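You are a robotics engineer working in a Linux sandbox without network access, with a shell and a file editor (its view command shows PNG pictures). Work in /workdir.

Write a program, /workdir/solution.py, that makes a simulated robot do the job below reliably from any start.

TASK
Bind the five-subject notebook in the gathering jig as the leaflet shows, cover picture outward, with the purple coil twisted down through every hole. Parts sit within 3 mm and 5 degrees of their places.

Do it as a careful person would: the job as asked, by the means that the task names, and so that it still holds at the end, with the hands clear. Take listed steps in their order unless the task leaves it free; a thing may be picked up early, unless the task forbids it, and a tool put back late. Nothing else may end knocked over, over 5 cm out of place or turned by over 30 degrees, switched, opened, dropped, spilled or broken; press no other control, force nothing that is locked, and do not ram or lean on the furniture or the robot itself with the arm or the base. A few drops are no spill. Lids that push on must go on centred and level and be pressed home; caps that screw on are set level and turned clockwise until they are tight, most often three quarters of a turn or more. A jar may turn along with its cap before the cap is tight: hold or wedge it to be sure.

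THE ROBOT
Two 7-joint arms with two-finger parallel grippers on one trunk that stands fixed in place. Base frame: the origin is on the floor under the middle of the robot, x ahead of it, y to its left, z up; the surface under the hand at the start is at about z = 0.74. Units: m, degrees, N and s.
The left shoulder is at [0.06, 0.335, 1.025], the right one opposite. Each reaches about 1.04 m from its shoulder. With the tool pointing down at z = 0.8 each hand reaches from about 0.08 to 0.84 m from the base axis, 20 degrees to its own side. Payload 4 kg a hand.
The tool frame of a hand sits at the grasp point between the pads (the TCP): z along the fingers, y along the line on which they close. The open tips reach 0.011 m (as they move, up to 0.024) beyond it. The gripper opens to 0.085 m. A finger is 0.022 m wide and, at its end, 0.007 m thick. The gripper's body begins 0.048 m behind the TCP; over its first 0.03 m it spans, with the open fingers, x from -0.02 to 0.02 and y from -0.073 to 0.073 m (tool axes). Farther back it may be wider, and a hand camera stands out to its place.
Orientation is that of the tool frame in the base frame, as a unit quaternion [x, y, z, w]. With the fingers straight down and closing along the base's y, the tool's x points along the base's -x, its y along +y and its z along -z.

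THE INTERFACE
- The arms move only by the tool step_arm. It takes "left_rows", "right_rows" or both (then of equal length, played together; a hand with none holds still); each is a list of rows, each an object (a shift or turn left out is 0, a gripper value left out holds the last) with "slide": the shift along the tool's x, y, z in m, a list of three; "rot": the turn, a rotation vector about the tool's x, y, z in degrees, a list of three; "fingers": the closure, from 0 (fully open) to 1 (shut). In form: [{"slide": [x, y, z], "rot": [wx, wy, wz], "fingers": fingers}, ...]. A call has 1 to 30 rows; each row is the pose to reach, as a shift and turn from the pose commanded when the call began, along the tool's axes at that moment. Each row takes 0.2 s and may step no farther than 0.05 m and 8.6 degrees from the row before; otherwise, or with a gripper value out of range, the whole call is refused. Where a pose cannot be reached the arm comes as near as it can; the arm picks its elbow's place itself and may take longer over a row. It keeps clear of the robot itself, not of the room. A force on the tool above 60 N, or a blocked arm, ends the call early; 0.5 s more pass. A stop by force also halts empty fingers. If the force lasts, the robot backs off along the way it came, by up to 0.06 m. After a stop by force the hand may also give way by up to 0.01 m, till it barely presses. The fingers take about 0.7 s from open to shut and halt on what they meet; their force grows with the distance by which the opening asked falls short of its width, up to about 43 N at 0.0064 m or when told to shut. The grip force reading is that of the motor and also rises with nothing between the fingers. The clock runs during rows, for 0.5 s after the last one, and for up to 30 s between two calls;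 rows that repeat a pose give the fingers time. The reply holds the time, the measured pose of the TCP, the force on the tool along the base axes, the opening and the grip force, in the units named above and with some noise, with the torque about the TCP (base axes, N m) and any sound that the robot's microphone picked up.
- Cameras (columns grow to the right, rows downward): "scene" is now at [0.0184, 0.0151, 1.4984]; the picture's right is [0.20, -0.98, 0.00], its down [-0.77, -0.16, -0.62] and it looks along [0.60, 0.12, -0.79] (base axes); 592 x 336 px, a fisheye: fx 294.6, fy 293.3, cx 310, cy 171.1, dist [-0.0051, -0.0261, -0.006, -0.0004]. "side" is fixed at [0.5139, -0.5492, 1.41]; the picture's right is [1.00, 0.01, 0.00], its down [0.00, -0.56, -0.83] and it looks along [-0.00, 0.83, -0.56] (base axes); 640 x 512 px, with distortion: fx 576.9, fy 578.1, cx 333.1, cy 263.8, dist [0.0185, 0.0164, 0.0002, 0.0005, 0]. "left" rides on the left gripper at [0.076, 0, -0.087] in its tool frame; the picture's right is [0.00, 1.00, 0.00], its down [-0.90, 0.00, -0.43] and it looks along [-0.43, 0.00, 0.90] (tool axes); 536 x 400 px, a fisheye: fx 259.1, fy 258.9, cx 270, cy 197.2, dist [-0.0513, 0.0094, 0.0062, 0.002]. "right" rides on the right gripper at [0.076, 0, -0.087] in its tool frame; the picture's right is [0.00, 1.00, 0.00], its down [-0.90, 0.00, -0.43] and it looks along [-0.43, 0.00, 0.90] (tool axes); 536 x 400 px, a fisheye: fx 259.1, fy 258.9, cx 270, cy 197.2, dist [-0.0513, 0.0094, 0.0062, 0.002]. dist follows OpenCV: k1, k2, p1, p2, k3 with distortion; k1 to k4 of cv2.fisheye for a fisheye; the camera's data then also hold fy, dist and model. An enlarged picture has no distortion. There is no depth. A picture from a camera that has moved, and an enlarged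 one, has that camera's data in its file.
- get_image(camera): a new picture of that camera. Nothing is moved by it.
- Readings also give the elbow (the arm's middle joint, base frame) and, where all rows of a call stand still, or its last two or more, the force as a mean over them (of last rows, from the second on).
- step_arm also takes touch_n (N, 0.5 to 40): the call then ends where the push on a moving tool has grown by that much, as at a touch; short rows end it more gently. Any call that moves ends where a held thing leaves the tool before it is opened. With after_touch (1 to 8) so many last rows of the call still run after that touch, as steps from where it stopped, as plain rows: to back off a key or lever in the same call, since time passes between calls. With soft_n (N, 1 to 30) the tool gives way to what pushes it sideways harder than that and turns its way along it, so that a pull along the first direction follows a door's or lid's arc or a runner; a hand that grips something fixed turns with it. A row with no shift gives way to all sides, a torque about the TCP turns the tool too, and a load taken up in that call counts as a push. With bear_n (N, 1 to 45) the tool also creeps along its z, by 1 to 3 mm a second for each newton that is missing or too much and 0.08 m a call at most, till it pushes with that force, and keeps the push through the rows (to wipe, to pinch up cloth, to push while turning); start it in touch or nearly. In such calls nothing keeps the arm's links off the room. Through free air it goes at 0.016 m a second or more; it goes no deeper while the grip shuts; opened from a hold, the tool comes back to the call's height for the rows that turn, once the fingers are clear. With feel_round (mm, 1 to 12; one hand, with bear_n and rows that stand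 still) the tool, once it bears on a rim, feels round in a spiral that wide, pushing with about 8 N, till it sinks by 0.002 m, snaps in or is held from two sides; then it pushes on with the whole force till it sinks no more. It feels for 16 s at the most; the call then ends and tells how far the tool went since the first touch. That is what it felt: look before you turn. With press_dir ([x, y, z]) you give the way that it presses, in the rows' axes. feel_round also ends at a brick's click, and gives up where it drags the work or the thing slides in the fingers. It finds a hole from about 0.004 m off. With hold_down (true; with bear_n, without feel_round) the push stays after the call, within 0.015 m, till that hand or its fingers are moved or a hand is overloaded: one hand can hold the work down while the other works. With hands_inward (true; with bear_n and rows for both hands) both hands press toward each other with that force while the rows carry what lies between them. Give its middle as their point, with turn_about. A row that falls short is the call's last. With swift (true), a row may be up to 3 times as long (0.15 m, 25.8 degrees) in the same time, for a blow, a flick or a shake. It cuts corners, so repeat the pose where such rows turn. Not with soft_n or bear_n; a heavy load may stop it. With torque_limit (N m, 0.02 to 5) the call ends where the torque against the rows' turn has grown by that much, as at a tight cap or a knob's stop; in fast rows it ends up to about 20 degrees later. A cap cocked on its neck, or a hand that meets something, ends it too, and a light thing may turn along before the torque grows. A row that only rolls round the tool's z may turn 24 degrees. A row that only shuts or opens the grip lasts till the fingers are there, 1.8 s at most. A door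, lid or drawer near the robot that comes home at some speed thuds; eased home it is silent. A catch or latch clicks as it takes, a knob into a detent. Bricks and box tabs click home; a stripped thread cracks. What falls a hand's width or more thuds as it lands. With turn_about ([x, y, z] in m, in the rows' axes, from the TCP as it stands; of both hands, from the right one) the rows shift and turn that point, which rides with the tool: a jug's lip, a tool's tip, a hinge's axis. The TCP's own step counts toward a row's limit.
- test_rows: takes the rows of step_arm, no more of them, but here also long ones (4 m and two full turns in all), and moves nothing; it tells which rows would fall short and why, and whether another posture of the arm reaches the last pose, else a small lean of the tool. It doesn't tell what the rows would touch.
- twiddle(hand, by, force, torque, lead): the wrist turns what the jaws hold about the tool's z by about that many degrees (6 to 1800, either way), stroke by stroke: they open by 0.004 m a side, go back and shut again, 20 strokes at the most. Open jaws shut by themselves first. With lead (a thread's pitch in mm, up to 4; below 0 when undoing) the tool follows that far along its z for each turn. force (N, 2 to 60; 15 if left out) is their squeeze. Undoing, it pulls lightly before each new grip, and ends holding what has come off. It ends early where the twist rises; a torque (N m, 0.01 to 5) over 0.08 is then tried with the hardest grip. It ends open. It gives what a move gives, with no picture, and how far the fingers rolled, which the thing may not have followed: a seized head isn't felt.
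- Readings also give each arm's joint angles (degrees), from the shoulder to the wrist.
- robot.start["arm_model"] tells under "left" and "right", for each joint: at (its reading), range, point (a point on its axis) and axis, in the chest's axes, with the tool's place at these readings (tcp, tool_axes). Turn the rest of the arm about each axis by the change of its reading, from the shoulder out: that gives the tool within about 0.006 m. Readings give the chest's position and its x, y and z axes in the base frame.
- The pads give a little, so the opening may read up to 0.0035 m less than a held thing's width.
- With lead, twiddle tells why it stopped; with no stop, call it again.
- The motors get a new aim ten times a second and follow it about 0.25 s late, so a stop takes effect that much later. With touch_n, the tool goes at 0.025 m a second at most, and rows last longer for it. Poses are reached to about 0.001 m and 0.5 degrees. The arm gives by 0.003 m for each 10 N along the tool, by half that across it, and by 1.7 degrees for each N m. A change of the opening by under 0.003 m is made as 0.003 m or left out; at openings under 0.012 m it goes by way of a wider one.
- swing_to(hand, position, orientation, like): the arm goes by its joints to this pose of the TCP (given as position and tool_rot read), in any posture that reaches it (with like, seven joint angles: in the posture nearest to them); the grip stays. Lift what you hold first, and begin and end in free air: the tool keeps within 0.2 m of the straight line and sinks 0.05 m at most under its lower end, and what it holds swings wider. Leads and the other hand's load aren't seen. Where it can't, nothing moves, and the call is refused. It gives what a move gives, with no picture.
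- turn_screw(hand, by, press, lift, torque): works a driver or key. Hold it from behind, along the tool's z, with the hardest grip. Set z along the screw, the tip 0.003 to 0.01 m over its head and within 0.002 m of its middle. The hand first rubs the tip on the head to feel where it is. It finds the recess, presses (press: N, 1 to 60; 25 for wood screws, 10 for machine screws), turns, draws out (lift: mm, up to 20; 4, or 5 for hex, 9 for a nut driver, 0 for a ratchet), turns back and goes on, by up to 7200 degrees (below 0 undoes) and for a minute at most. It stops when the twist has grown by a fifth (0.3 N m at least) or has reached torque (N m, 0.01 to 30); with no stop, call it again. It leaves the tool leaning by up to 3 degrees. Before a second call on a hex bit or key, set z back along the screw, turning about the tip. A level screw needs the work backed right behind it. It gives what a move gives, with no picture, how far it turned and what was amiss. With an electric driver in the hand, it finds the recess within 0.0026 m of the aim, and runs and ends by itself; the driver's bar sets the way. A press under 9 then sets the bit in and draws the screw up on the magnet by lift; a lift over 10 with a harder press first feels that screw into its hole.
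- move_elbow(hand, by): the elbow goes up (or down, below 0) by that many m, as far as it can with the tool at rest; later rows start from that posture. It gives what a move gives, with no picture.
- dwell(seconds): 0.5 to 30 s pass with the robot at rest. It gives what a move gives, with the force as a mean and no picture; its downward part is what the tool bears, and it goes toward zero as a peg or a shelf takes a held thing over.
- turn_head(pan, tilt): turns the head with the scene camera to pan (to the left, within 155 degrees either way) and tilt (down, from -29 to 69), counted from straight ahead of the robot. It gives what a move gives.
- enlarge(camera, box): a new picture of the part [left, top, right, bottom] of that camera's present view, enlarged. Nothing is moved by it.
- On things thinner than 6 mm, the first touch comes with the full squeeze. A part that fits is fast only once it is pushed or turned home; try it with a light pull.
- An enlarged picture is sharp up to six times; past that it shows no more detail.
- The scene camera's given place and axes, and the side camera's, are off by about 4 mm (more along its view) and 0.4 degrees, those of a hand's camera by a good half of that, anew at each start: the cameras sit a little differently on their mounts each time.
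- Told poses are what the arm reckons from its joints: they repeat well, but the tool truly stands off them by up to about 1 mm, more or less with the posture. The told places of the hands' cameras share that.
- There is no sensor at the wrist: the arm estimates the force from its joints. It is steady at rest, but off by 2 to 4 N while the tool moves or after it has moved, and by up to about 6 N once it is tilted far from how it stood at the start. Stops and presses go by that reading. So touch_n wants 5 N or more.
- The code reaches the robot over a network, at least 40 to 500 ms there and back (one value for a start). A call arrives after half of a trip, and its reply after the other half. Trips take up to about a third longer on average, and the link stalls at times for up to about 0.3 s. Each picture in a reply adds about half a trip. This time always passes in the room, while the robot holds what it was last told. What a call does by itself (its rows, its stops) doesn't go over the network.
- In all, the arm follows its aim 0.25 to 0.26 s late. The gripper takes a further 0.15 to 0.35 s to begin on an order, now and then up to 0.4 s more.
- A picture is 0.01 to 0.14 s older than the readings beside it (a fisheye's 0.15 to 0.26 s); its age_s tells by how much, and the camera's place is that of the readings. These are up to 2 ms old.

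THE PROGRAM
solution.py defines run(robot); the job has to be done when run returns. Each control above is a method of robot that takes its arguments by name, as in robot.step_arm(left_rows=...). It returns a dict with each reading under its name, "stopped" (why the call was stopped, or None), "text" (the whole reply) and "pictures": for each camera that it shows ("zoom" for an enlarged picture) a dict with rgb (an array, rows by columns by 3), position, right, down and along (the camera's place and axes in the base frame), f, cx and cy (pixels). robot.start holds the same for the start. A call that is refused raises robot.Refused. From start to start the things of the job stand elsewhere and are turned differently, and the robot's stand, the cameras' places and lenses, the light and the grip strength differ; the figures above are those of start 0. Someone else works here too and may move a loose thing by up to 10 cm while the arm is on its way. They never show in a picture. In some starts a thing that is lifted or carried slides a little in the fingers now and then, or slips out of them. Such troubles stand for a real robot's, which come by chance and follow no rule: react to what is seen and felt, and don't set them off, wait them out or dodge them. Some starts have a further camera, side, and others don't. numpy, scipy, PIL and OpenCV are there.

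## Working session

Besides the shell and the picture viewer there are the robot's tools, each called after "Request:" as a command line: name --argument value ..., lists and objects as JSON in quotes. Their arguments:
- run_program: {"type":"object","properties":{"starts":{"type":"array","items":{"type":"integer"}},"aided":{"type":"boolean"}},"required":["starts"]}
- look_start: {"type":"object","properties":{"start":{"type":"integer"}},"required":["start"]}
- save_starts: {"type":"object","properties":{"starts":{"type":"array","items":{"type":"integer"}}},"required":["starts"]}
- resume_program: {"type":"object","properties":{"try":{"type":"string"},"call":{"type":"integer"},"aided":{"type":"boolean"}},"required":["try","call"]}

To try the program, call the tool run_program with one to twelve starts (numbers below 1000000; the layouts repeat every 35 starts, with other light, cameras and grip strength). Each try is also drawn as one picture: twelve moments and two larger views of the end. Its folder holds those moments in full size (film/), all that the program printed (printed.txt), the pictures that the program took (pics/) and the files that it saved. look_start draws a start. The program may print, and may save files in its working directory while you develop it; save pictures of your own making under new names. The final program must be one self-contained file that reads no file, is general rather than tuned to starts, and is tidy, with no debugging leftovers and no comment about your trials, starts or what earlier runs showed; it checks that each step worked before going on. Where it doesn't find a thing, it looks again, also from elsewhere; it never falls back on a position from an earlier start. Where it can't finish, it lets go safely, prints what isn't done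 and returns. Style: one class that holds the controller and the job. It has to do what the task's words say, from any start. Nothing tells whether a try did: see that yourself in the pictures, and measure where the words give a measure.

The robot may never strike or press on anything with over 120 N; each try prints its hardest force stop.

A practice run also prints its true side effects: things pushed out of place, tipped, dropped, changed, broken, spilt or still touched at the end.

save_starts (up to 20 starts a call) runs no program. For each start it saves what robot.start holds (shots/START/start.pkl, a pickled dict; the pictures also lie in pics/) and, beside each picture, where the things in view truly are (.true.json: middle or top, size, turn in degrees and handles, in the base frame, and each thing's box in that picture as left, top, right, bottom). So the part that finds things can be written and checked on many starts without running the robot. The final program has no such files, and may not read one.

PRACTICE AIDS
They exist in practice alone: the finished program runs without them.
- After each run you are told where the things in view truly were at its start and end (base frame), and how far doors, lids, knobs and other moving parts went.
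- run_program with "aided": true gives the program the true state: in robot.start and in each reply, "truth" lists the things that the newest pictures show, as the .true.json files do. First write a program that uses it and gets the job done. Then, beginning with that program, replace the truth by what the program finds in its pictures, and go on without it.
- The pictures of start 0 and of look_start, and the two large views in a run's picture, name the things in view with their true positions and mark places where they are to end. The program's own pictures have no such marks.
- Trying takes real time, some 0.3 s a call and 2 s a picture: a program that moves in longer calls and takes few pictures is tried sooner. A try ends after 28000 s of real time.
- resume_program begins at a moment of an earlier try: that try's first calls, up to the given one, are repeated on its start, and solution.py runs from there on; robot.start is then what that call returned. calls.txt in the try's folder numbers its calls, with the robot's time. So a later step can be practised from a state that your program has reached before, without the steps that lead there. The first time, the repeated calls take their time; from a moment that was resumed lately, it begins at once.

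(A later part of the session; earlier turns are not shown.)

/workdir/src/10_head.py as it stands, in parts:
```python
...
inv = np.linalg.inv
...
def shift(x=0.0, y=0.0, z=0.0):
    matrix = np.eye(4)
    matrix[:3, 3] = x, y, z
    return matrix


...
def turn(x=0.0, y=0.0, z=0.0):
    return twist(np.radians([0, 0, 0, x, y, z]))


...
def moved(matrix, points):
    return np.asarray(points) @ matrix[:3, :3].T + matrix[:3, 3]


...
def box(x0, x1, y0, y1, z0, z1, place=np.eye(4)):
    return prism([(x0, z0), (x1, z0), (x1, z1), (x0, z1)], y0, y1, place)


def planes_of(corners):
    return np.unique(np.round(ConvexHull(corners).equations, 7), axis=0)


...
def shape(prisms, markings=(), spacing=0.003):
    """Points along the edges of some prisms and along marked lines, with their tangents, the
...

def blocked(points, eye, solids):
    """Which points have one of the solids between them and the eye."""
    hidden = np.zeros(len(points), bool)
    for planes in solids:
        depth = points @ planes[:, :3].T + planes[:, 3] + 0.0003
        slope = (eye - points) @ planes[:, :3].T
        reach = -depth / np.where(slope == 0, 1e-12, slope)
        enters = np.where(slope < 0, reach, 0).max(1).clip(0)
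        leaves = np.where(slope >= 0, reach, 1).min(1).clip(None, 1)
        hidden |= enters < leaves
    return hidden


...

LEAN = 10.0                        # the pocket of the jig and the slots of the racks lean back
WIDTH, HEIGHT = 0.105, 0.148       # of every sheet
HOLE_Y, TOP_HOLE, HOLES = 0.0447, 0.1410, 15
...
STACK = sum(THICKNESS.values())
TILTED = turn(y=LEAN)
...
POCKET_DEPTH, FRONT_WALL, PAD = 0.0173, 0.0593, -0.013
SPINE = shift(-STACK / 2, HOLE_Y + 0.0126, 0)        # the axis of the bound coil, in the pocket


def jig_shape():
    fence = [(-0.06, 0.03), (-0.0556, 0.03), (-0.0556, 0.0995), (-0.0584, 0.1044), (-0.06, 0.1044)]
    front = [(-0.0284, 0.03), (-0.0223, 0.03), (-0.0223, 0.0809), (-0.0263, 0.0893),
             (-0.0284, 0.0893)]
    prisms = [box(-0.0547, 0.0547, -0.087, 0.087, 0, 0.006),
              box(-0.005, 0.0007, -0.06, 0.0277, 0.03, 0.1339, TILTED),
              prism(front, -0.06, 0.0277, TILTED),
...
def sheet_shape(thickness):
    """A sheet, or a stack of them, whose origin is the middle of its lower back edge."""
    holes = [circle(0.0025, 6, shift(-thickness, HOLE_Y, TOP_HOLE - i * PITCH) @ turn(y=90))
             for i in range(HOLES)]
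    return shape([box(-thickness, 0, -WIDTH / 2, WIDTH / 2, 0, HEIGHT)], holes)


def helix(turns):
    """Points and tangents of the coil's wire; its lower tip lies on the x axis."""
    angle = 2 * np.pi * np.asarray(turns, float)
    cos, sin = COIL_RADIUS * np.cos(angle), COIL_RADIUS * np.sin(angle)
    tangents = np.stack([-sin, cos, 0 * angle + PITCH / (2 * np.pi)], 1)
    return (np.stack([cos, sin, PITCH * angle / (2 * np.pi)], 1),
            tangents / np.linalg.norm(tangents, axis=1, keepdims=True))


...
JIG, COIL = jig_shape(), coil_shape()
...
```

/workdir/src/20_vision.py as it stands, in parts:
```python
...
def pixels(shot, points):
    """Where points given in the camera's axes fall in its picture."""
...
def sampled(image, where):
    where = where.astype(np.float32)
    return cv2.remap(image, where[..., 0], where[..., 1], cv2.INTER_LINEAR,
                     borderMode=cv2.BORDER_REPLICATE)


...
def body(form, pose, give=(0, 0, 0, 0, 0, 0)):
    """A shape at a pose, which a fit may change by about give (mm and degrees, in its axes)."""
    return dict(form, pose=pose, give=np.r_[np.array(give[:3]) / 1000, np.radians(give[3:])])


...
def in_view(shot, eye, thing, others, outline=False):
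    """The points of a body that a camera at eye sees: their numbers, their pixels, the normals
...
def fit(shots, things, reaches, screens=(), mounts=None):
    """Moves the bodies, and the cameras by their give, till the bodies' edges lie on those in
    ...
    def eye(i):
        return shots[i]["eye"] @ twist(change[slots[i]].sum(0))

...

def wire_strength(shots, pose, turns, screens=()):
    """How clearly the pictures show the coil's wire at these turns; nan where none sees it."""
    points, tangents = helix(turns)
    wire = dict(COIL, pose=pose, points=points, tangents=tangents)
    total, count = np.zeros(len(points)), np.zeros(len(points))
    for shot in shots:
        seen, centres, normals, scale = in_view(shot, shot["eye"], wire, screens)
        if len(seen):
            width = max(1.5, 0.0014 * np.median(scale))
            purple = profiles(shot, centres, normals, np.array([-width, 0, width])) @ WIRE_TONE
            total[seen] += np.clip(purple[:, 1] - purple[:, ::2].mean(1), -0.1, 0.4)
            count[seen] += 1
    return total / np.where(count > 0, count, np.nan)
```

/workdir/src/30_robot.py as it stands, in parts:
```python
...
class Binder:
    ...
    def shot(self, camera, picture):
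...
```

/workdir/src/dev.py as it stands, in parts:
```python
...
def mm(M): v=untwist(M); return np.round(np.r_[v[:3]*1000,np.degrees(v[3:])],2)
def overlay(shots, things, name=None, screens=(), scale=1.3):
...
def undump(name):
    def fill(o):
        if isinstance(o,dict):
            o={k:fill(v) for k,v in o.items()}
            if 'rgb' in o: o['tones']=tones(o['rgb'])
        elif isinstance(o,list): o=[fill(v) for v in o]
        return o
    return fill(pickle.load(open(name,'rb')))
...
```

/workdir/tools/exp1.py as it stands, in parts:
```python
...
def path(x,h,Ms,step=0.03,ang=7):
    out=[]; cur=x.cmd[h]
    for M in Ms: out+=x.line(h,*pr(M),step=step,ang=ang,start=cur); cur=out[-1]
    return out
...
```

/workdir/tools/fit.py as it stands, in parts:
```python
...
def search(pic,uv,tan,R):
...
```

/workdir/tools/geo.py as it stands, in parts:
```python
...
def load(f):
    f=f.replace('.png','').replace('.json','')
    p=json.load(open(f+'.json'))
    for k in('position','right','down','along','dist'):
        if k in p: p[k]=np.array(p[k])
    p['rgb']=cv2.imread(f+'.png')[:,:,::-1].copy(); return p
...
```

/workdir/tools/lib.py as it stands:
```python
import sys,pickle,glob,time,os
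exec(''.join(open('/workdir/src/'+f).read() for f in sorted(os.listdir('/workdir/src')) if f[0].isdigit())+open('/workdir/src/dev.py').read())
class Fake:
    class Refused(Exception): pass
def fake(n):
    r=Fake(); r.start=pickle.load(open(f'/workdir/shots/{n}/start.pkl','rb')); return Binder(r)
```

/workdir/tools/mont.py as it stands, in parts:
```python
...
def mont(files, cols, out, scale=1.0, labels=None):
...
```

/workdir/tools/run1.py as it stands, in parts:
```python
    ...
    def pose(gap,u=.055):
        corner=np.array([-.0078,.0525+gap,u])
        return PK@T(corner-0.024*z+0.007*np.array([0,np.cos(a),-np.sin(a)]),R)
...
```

View /workdir/v/a.png

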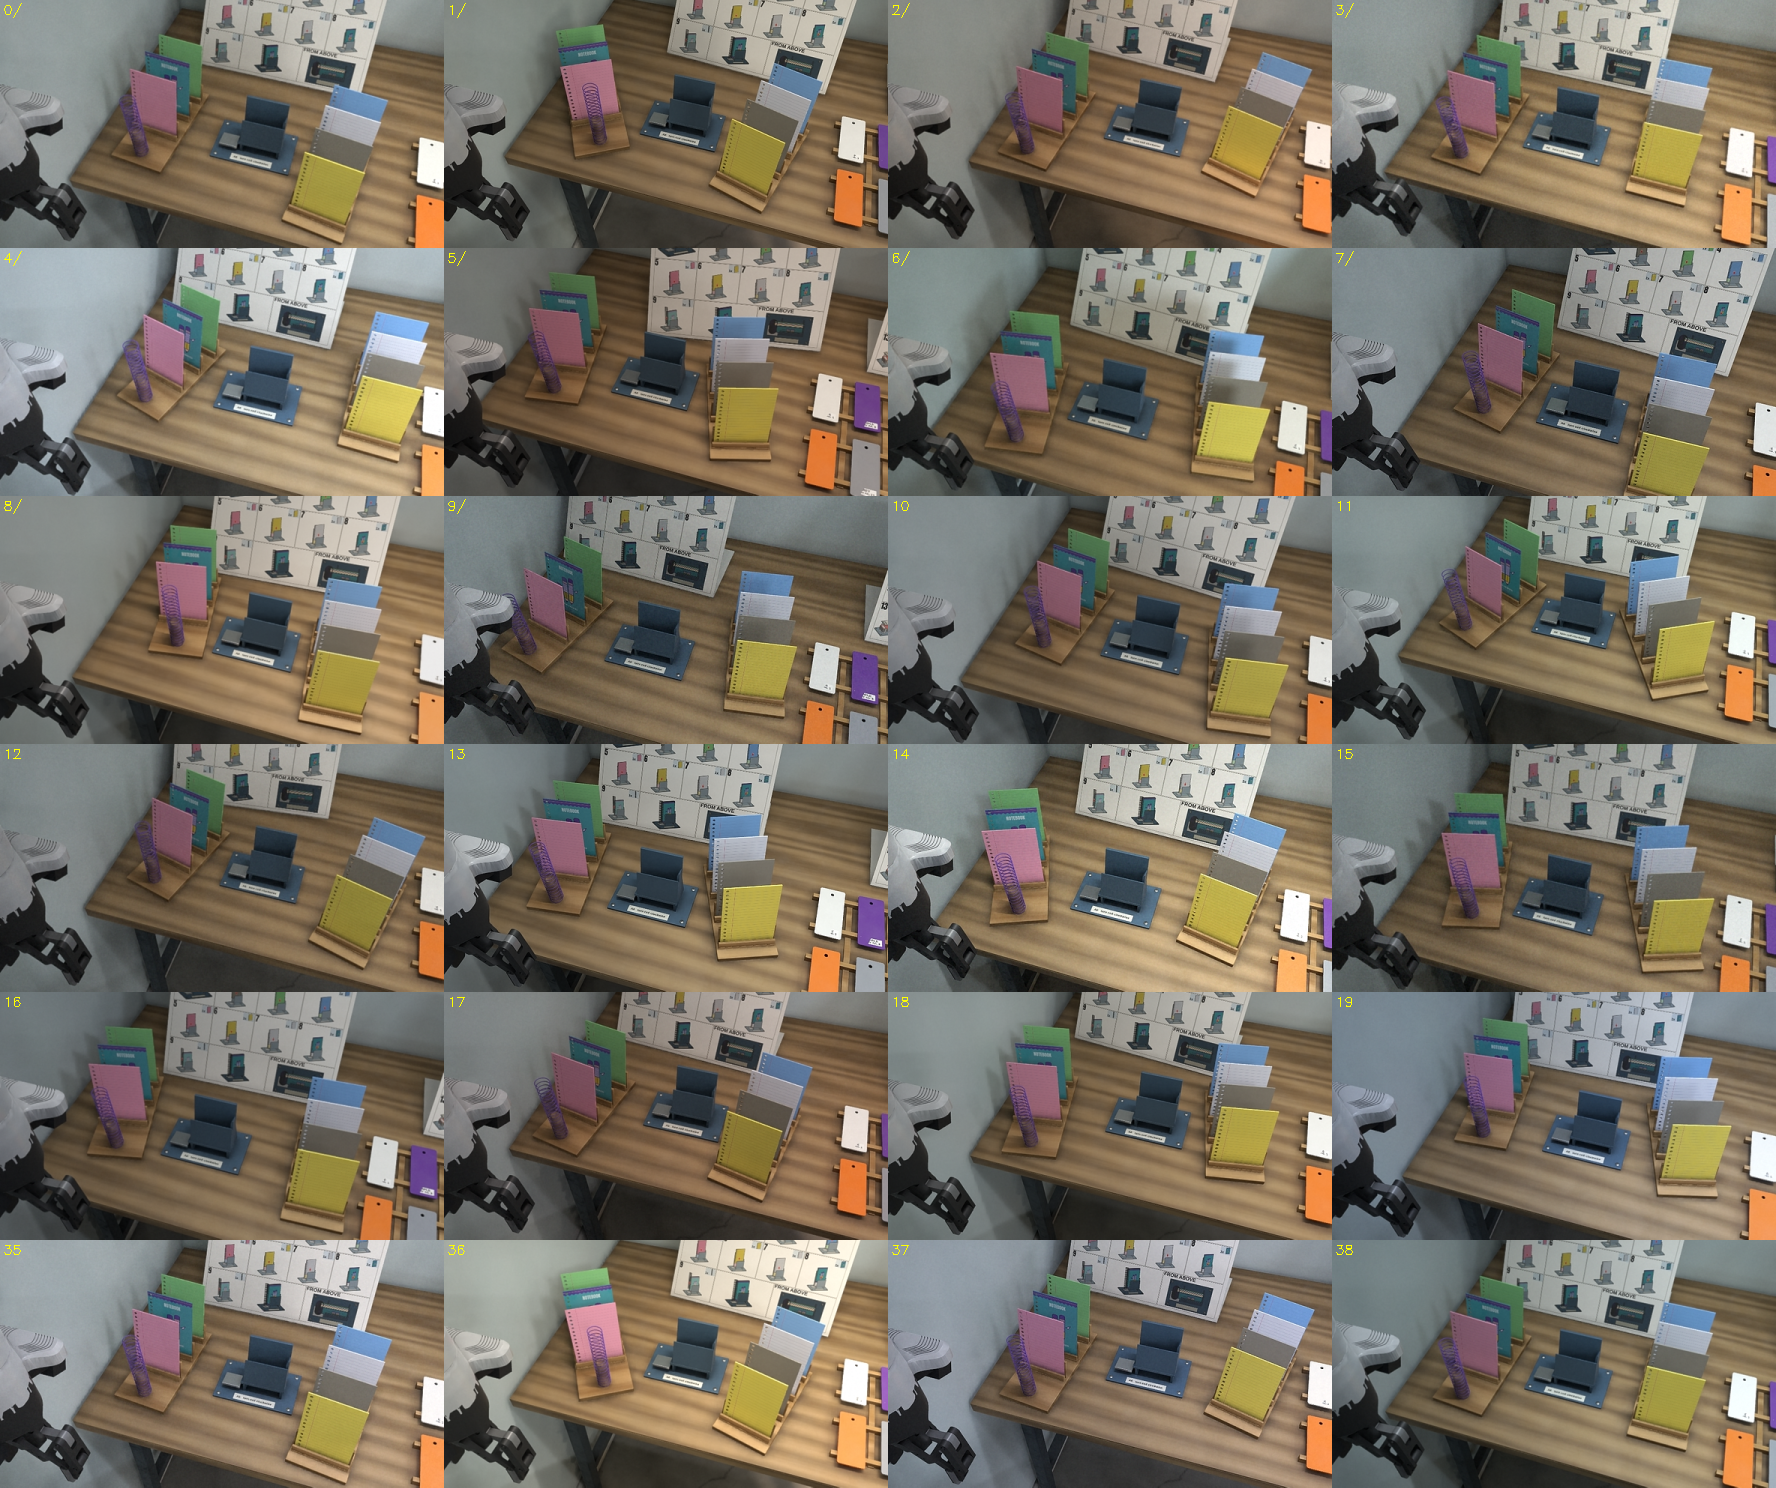

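View /workdir/v/b.png

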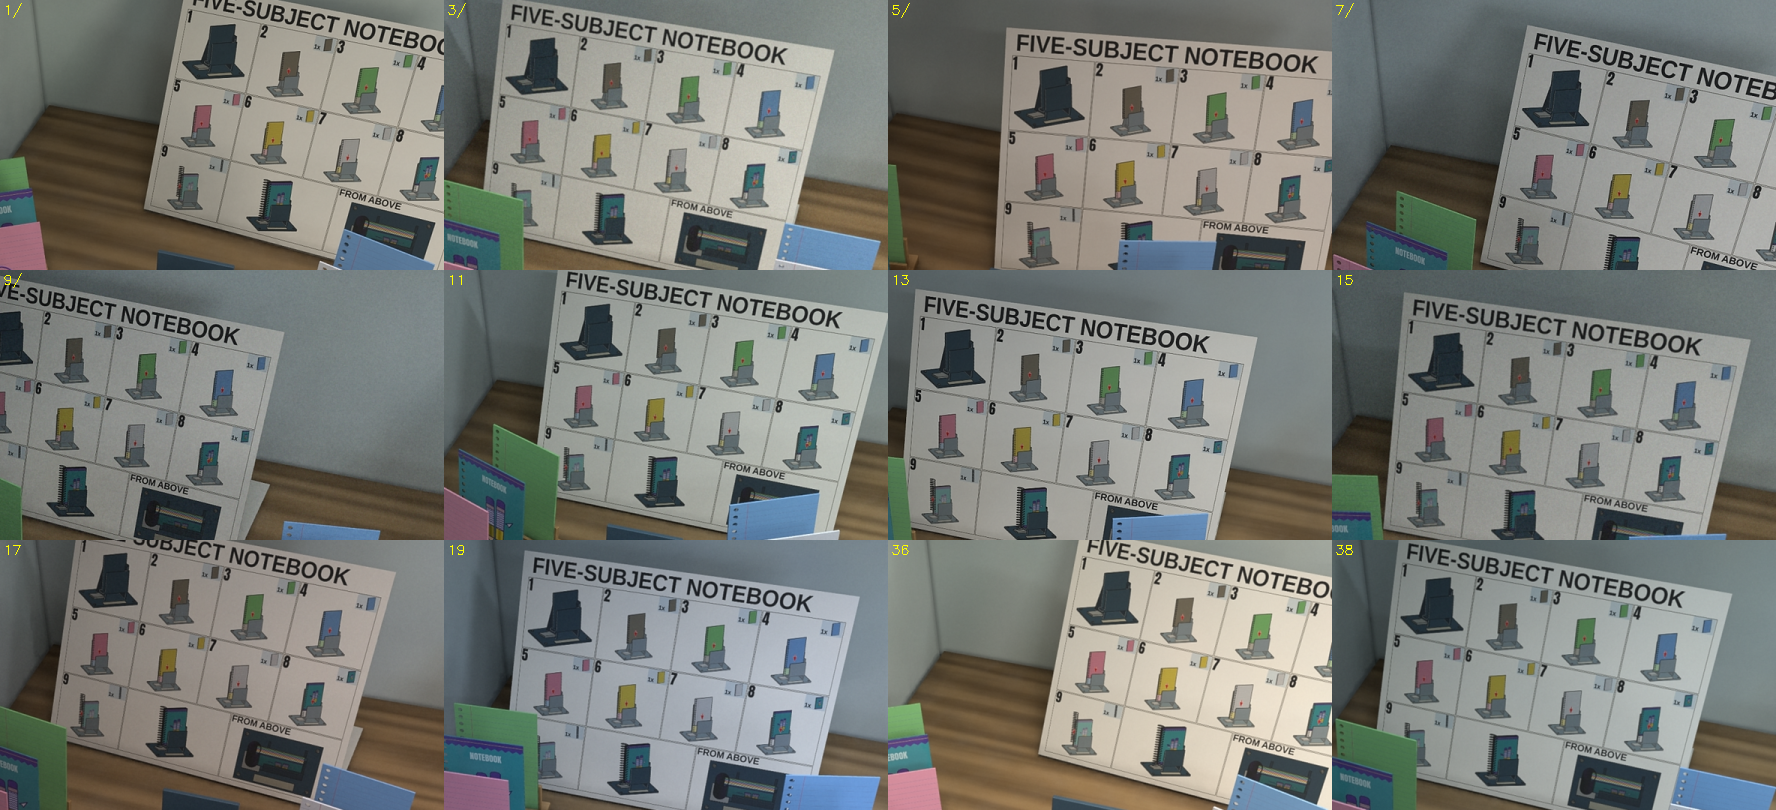

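```bash
cd /workdir; python3 - <<'EOF'
p='src/10_head.py'; s=open(p).read()
s=s.replace('''def blocked(points, eye, solids):''','''def joined(*parts):
    """One shape made of several, each given with its pose."""
    return {"points": np.concatenate([moved(pose, part["points"]) for part, pose in parts]),
            "tangents": np.concatenate([part["tangents"] @ pose[:3, :3].T for part, pose in parts]),
            "faces": np.concatenate([part["faces"] @ pose[:3, :3].T for part, pose in parts]),
            "solids": [planes @ inv(pose) for part, pose in parts for planes in part["solids"]],
            "wire": False}


def blocked(points, eye, solids):''')
s=s.replace('''LEAN = 10.0 ''','''TABLE = 0.74
LEAN = 10.0 ''')
s=s.replace('''SPINE = shift(-STACK / 2, HOLE_Y + 0.0126, 0)        # the axis of the bound coil, in the pocket
''','''SPINE = shift(-STACK / 2, HOLE_Y + 0.0126, 0)        # the axis of the bound coil, in the pocket
SLOTS = {"left": (-0.021, 0.041, 0.103), "right": (-0.083, -0.021, 0.041, 0.103)}
PEG = shift(-0.097, 0, 0.0128)                       # the coil's foot, in the left rack


def slot_place(slot):
    """Where a sheet stands in a rack."""
    return shift(slot, 0, 0.089) @ TILTED @ shift(0.001, 0, -HEIGHT / 2)
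''')
s=s.replace('''def helix(turns):''','''def rack_shape(slots):
    """A rack with sheets in these slots; lips hide their feet."""
    rack = joined((shape([box(-0.125, 0.125, -0.06, 0.06, 0, 0.012)]), np.eye(4)),
                  *[(sheet_shape(0.002), slot_place(slot)) for slot in slots])
    rack["solids"] += [planes_of(box(-0.012, 0.004, -0.06, 0.06, -0.004, 0.014, slot_place(slot)))
                       for slot in slots]
    return rack


def helix(turns):''')
open(p,'w').write(s)
p='src/20_vision.py'; s=open(p).read()
s=s.replace('''def wire_strength(''','''def search(shot, form, middle, span, yaws, avoid=None):
    """Tries a shape all over the table within span of the middle, at these yaws, and gives the
    pose at which its outline runs best along the picture's edges. It stays 0.1 m from avoid."""
    across, down = (cv2.Sobel(shot["tones"], cv2.CV_32F, *way, scale=1 / 8) for way in ((1, 0), (0, 1)))
    grain = np.dstack([(across ** 2 - down ** 2).sum(2), 2 * (across * down).sum(2)])
    grain /= (across ** 2 + down ** 2).sum(2, keepdims=True) + 0.03 ** 2
    grain = cv2.GaussianBlur(grain, (0, 0), 1.0)
    steps = np.arange(-span, span + 0.001, 0.004)
    spots = np.array([(middle[0] + x, middle[1] + y, TABLE) for x in steps for y in steps])
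    if avoid is not None:
        spots = spots[np.linalg.norm(spots - avoid, axis=1) > 0.1]
    into, best = inv(shot["eye"]), (-1, None)
    for yaw in yaws:
        thing = body(form, shift(middle[0], middle[1], TABLE) @ turn(z=yaw))
        seen, _, normals, _ = in_view(shot, shot["eye"], thing, [thing], outline=True)
        seen, (x, y) = seen[::3], normals[::3].T
        if len(seen) > 10:
            points = moved(into, spots)[:, None] + form["points"][seen] @ (into @ turn(z=yaw))[:3, :3].T
            scores = (sampled(grain, pixels(shot, points)) * np.c_[x * x - y * y, 2 * x * y]).sum(2).mean(1)
            if scores.max() > best[0]:
                best = scores.max(), shift(*spots[scores.argmax()]) @ turn(z=yaw)
    return best


def wire_strength(''')
open(p,'w').write(s)
EOF
cat > tools/h3.py <<'EOF'
exec(open('/workdir/tools/lib.py').read()); sys.path.insert(0,'tools'); from mont import mont
import json
def truths(n):
    T={t['name']:t for f in glob.glob(f'/workdir/shots/{n%35}/pics/*.true.json') for t in json.load(open(f))['things']}
    return {s:shift(*T[k]['centre'][:2],.74)@turn(z=T[k]['yaw']+90)@shift(-o) for s,k,o in(('left','front cover',.041),('right','back board',-.021))}
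fs=sorted(glob.glob('runs/02[34]_start*/d.pkl'),key=lambda f:int(f.split('start')[1].split('/')[0]))
ims=[];tone=[]
for f in fs:
    n=int(f.split('start')[1].split('/')[0]); s=undump(f)[1]; t0=time.time()
    sc,J=search(s,JIG,(.6,.19),.16,(-4,0,4)); j=body(JIG,J,(6,6,0,0,0,2)); fit([s],[j],(5,3,2,1.2)); J=j['pose']
    out='%d jig %.2f %.2f %s'%(n,sc,j['support'],mm(J)[[0,1,5]].round(0)); B=[j]; tn=[]
    for side,y in(('left',.2),('right',-.21)):
        F=rack_shape(SLOTS[side]); sc,R=search(s,F,moved(J,(0,y,0)),.12,range(-45,46,3),J[:3,3]); r=body(F,R,(6,6,0,0,0,3)); fit([s],[r],(5,3,2,1.2),[j]); B.append(r)
        out+=' | %.2f %.2f %s'%(sc,r['support'],mm(inv(truths(n)[side])@r['pose'])[[0,1,5]].round(0))
        for sl in SLOTS[side]:
            P=moved(inv(s['eye'])@r['pose']@slot_place(sl),[[(0,y,z) for y in np.linspace(-.04,.03,8)] for z in np.linspace(.105,.14,6)])
            tn.append(np.median(sampled(s['tones'],pixels(s,P)),axis=(0,1)))
    tone.append(tn); print(out,'%.1fs'%(time.time()-t0))
    if n in(1,9): ims.append(overlay([s],B,scale=1.6)[170:720])
tone=np.array(tone); tone-=tone.mean(1,keepdims=True); print(np.c_[tone.mean(0),tone.std(0)].round(2))
mont(ims,2,'v/a.png',1,['',''])
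EOF
python3 tools/h3.py
```

```text
0 jig 0.67 0.69 [611. 148.  -0.] | 0.71 0.56 [5. 7. 0.] | 0.72 0.74 [1. 5. 0.] 2.6s
1 jig 0.70 0.71 [660. 197.  -0.] | 0.74 0.71 [ 8.  4. -0.] | 0.69 0.75 [-0.  3.  0.] 2.3s
2 jig 0.70 0.70 [663. 151.  -0.] | 0.70 0.64 [ 4.  9. -0.] | 0.70 0.78 [1. 9. 0.] 2.3s
3 jig 0.72 0.67 [620. 198.  -0.] | 0.70 0.66 [11.  6.  1.] | 0.71 0.70 [12.  4. -1.] 2.3s
4 jig 0.68 0.67 [607. 139.   0.] | 0.73 0.70 [-2. -5.  1.] | 0.74 0.73 [ 0. -3.  1.] 2.5s
5 jig 0.69 0.65 [615. 249.  -0.] | 0.73 0.63 [8. 7. 1.] | 0.66 0.74 [6. 4. 0.] 2.3s
6 jig 0.68 0.64 [553. 196.  -0.] | 0.74 0.76 [-4.  4.  0.] | 0.66 0.83 [-5.  5. -0.] 2.2s
7 jig 0.71 0.73 [559. 141.  -0.] | 0.73 0.49 [6. 3. 1.] | 0.69 0.64 [ 2. -3. -0.] 2.1s
8 jig 0.74 0.76 [611. 142.  -0.] | 0.75 0.70 [ 3.  0. -0.] | 0.75 0.72 [ 1. -1.  0.] 2.2s
9 jig 0.63 0.67 [557. 244.  -0.] | 0.65 0.66 [1. 0. 0.] | 0.71 0.74 [-1.  4. -0.] 2.0s
10 jig 0.69 0.75 [604. 140.   0.] | 0.70 0.73 [-4. -3.  0.] | 0.71 0.82 [-4. -1.  0.] 1.9s
11 jig 0.70 0.72 [661. 191.   1.] | 0.73 0.69 [ 1. -2.  1.] | 0.77 0.86 [ 4. -2.  1.] 2.0s
12 jig 0.72 0.70 [657. 142.   0.] | 0.70 0.65 [ 0. -1. -0.] | 0.70 0.83 [-1.  0. -0.] 1.9s
13 jig 0.69 0.80 [560. 239.   0.] | 0.72 0.78 [ 1. -3.  0.] | 0.72 0.81 [ 2. -3.  0.] 1.9s
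14 jig 0.66 0.82 [569. 195.  -0.] | 0.74 0.73 [11. -0. -0.] | 0.64 0.73 [9. 4. 0.] 2.0s
15 jig 0.64 0.76 [555. 196.   0.] | 0.75 0.78 [-2.  5. -0.] | 0.62 0.86 [-1.  5.  1.] 1.9s
16 jig 0.68 0.66 [561. 243.  -0.] | 0.73 0.78 [ 4. -0. -0.] | 0.68 0.86 [ 1.  2. -1.] 2.0s
17 jig 0.69 0.63 [665. 194.   0.] | 0.72 0.74 [3. 2. 1.] | 0.71 0.70 [7. 1. 0.] 2.1s
18 jig 0.66 0.74 [659. 148.   0.] | 0.77 0.77 [1. 5. 1.] | 0.69 0.83 [3. 5. 0.] 2.0s
19 jig 0.71 0.78 [604. 145.   1.] | 0.73 0.79 [-5.  3.  0.] | 0.71 0.86 [-2.  4. -0.] 2.1s
35 jig 0.71 0.70 [612. 141.  -0.] | 0.70 0.65 [4. 0. 0.] | 0.71 0.69 [ 2. -2.  0.] 2.1s
36 jig 0.72 0.70 [657. 189.  -0.] | 0.78 0.89 [-3. -3. -0.] | 0.70 0.77 [ 0. -3.  0.] 2.0s
37 jig 0.72 0.78 [658. 145.   0.] | 0.69 0.75 [-2.  3.  0.] | 0.71 0.87 [-2.  3.  0.] 2.1s
38 jig 0.71 0.71 [616. 190.  -1.] | 0.72 0.64 [10. -0. -0.] | 0.62 0.71 [ 3. -5. -1.] 2.0s
[[ 0.02  0.2   0.65  0.06  0.01  0.01]
 [-0.32 -0.55 -0.16  0.05  0.03  0.04]
 [-0.17  0.01 -0.51  0.05  0.01  0.01]
 [ 0.06  0.77 -0.45  0.06  0.02  0.01]
 [-0.12  0.12  0.13  0.04  0.01  0.01]
 [ 0.36 -0.05  0.2   0.03  0.01  0.01]
 [ 0.16 -0.5   0.14  0.03  0.01  0.01]]
```

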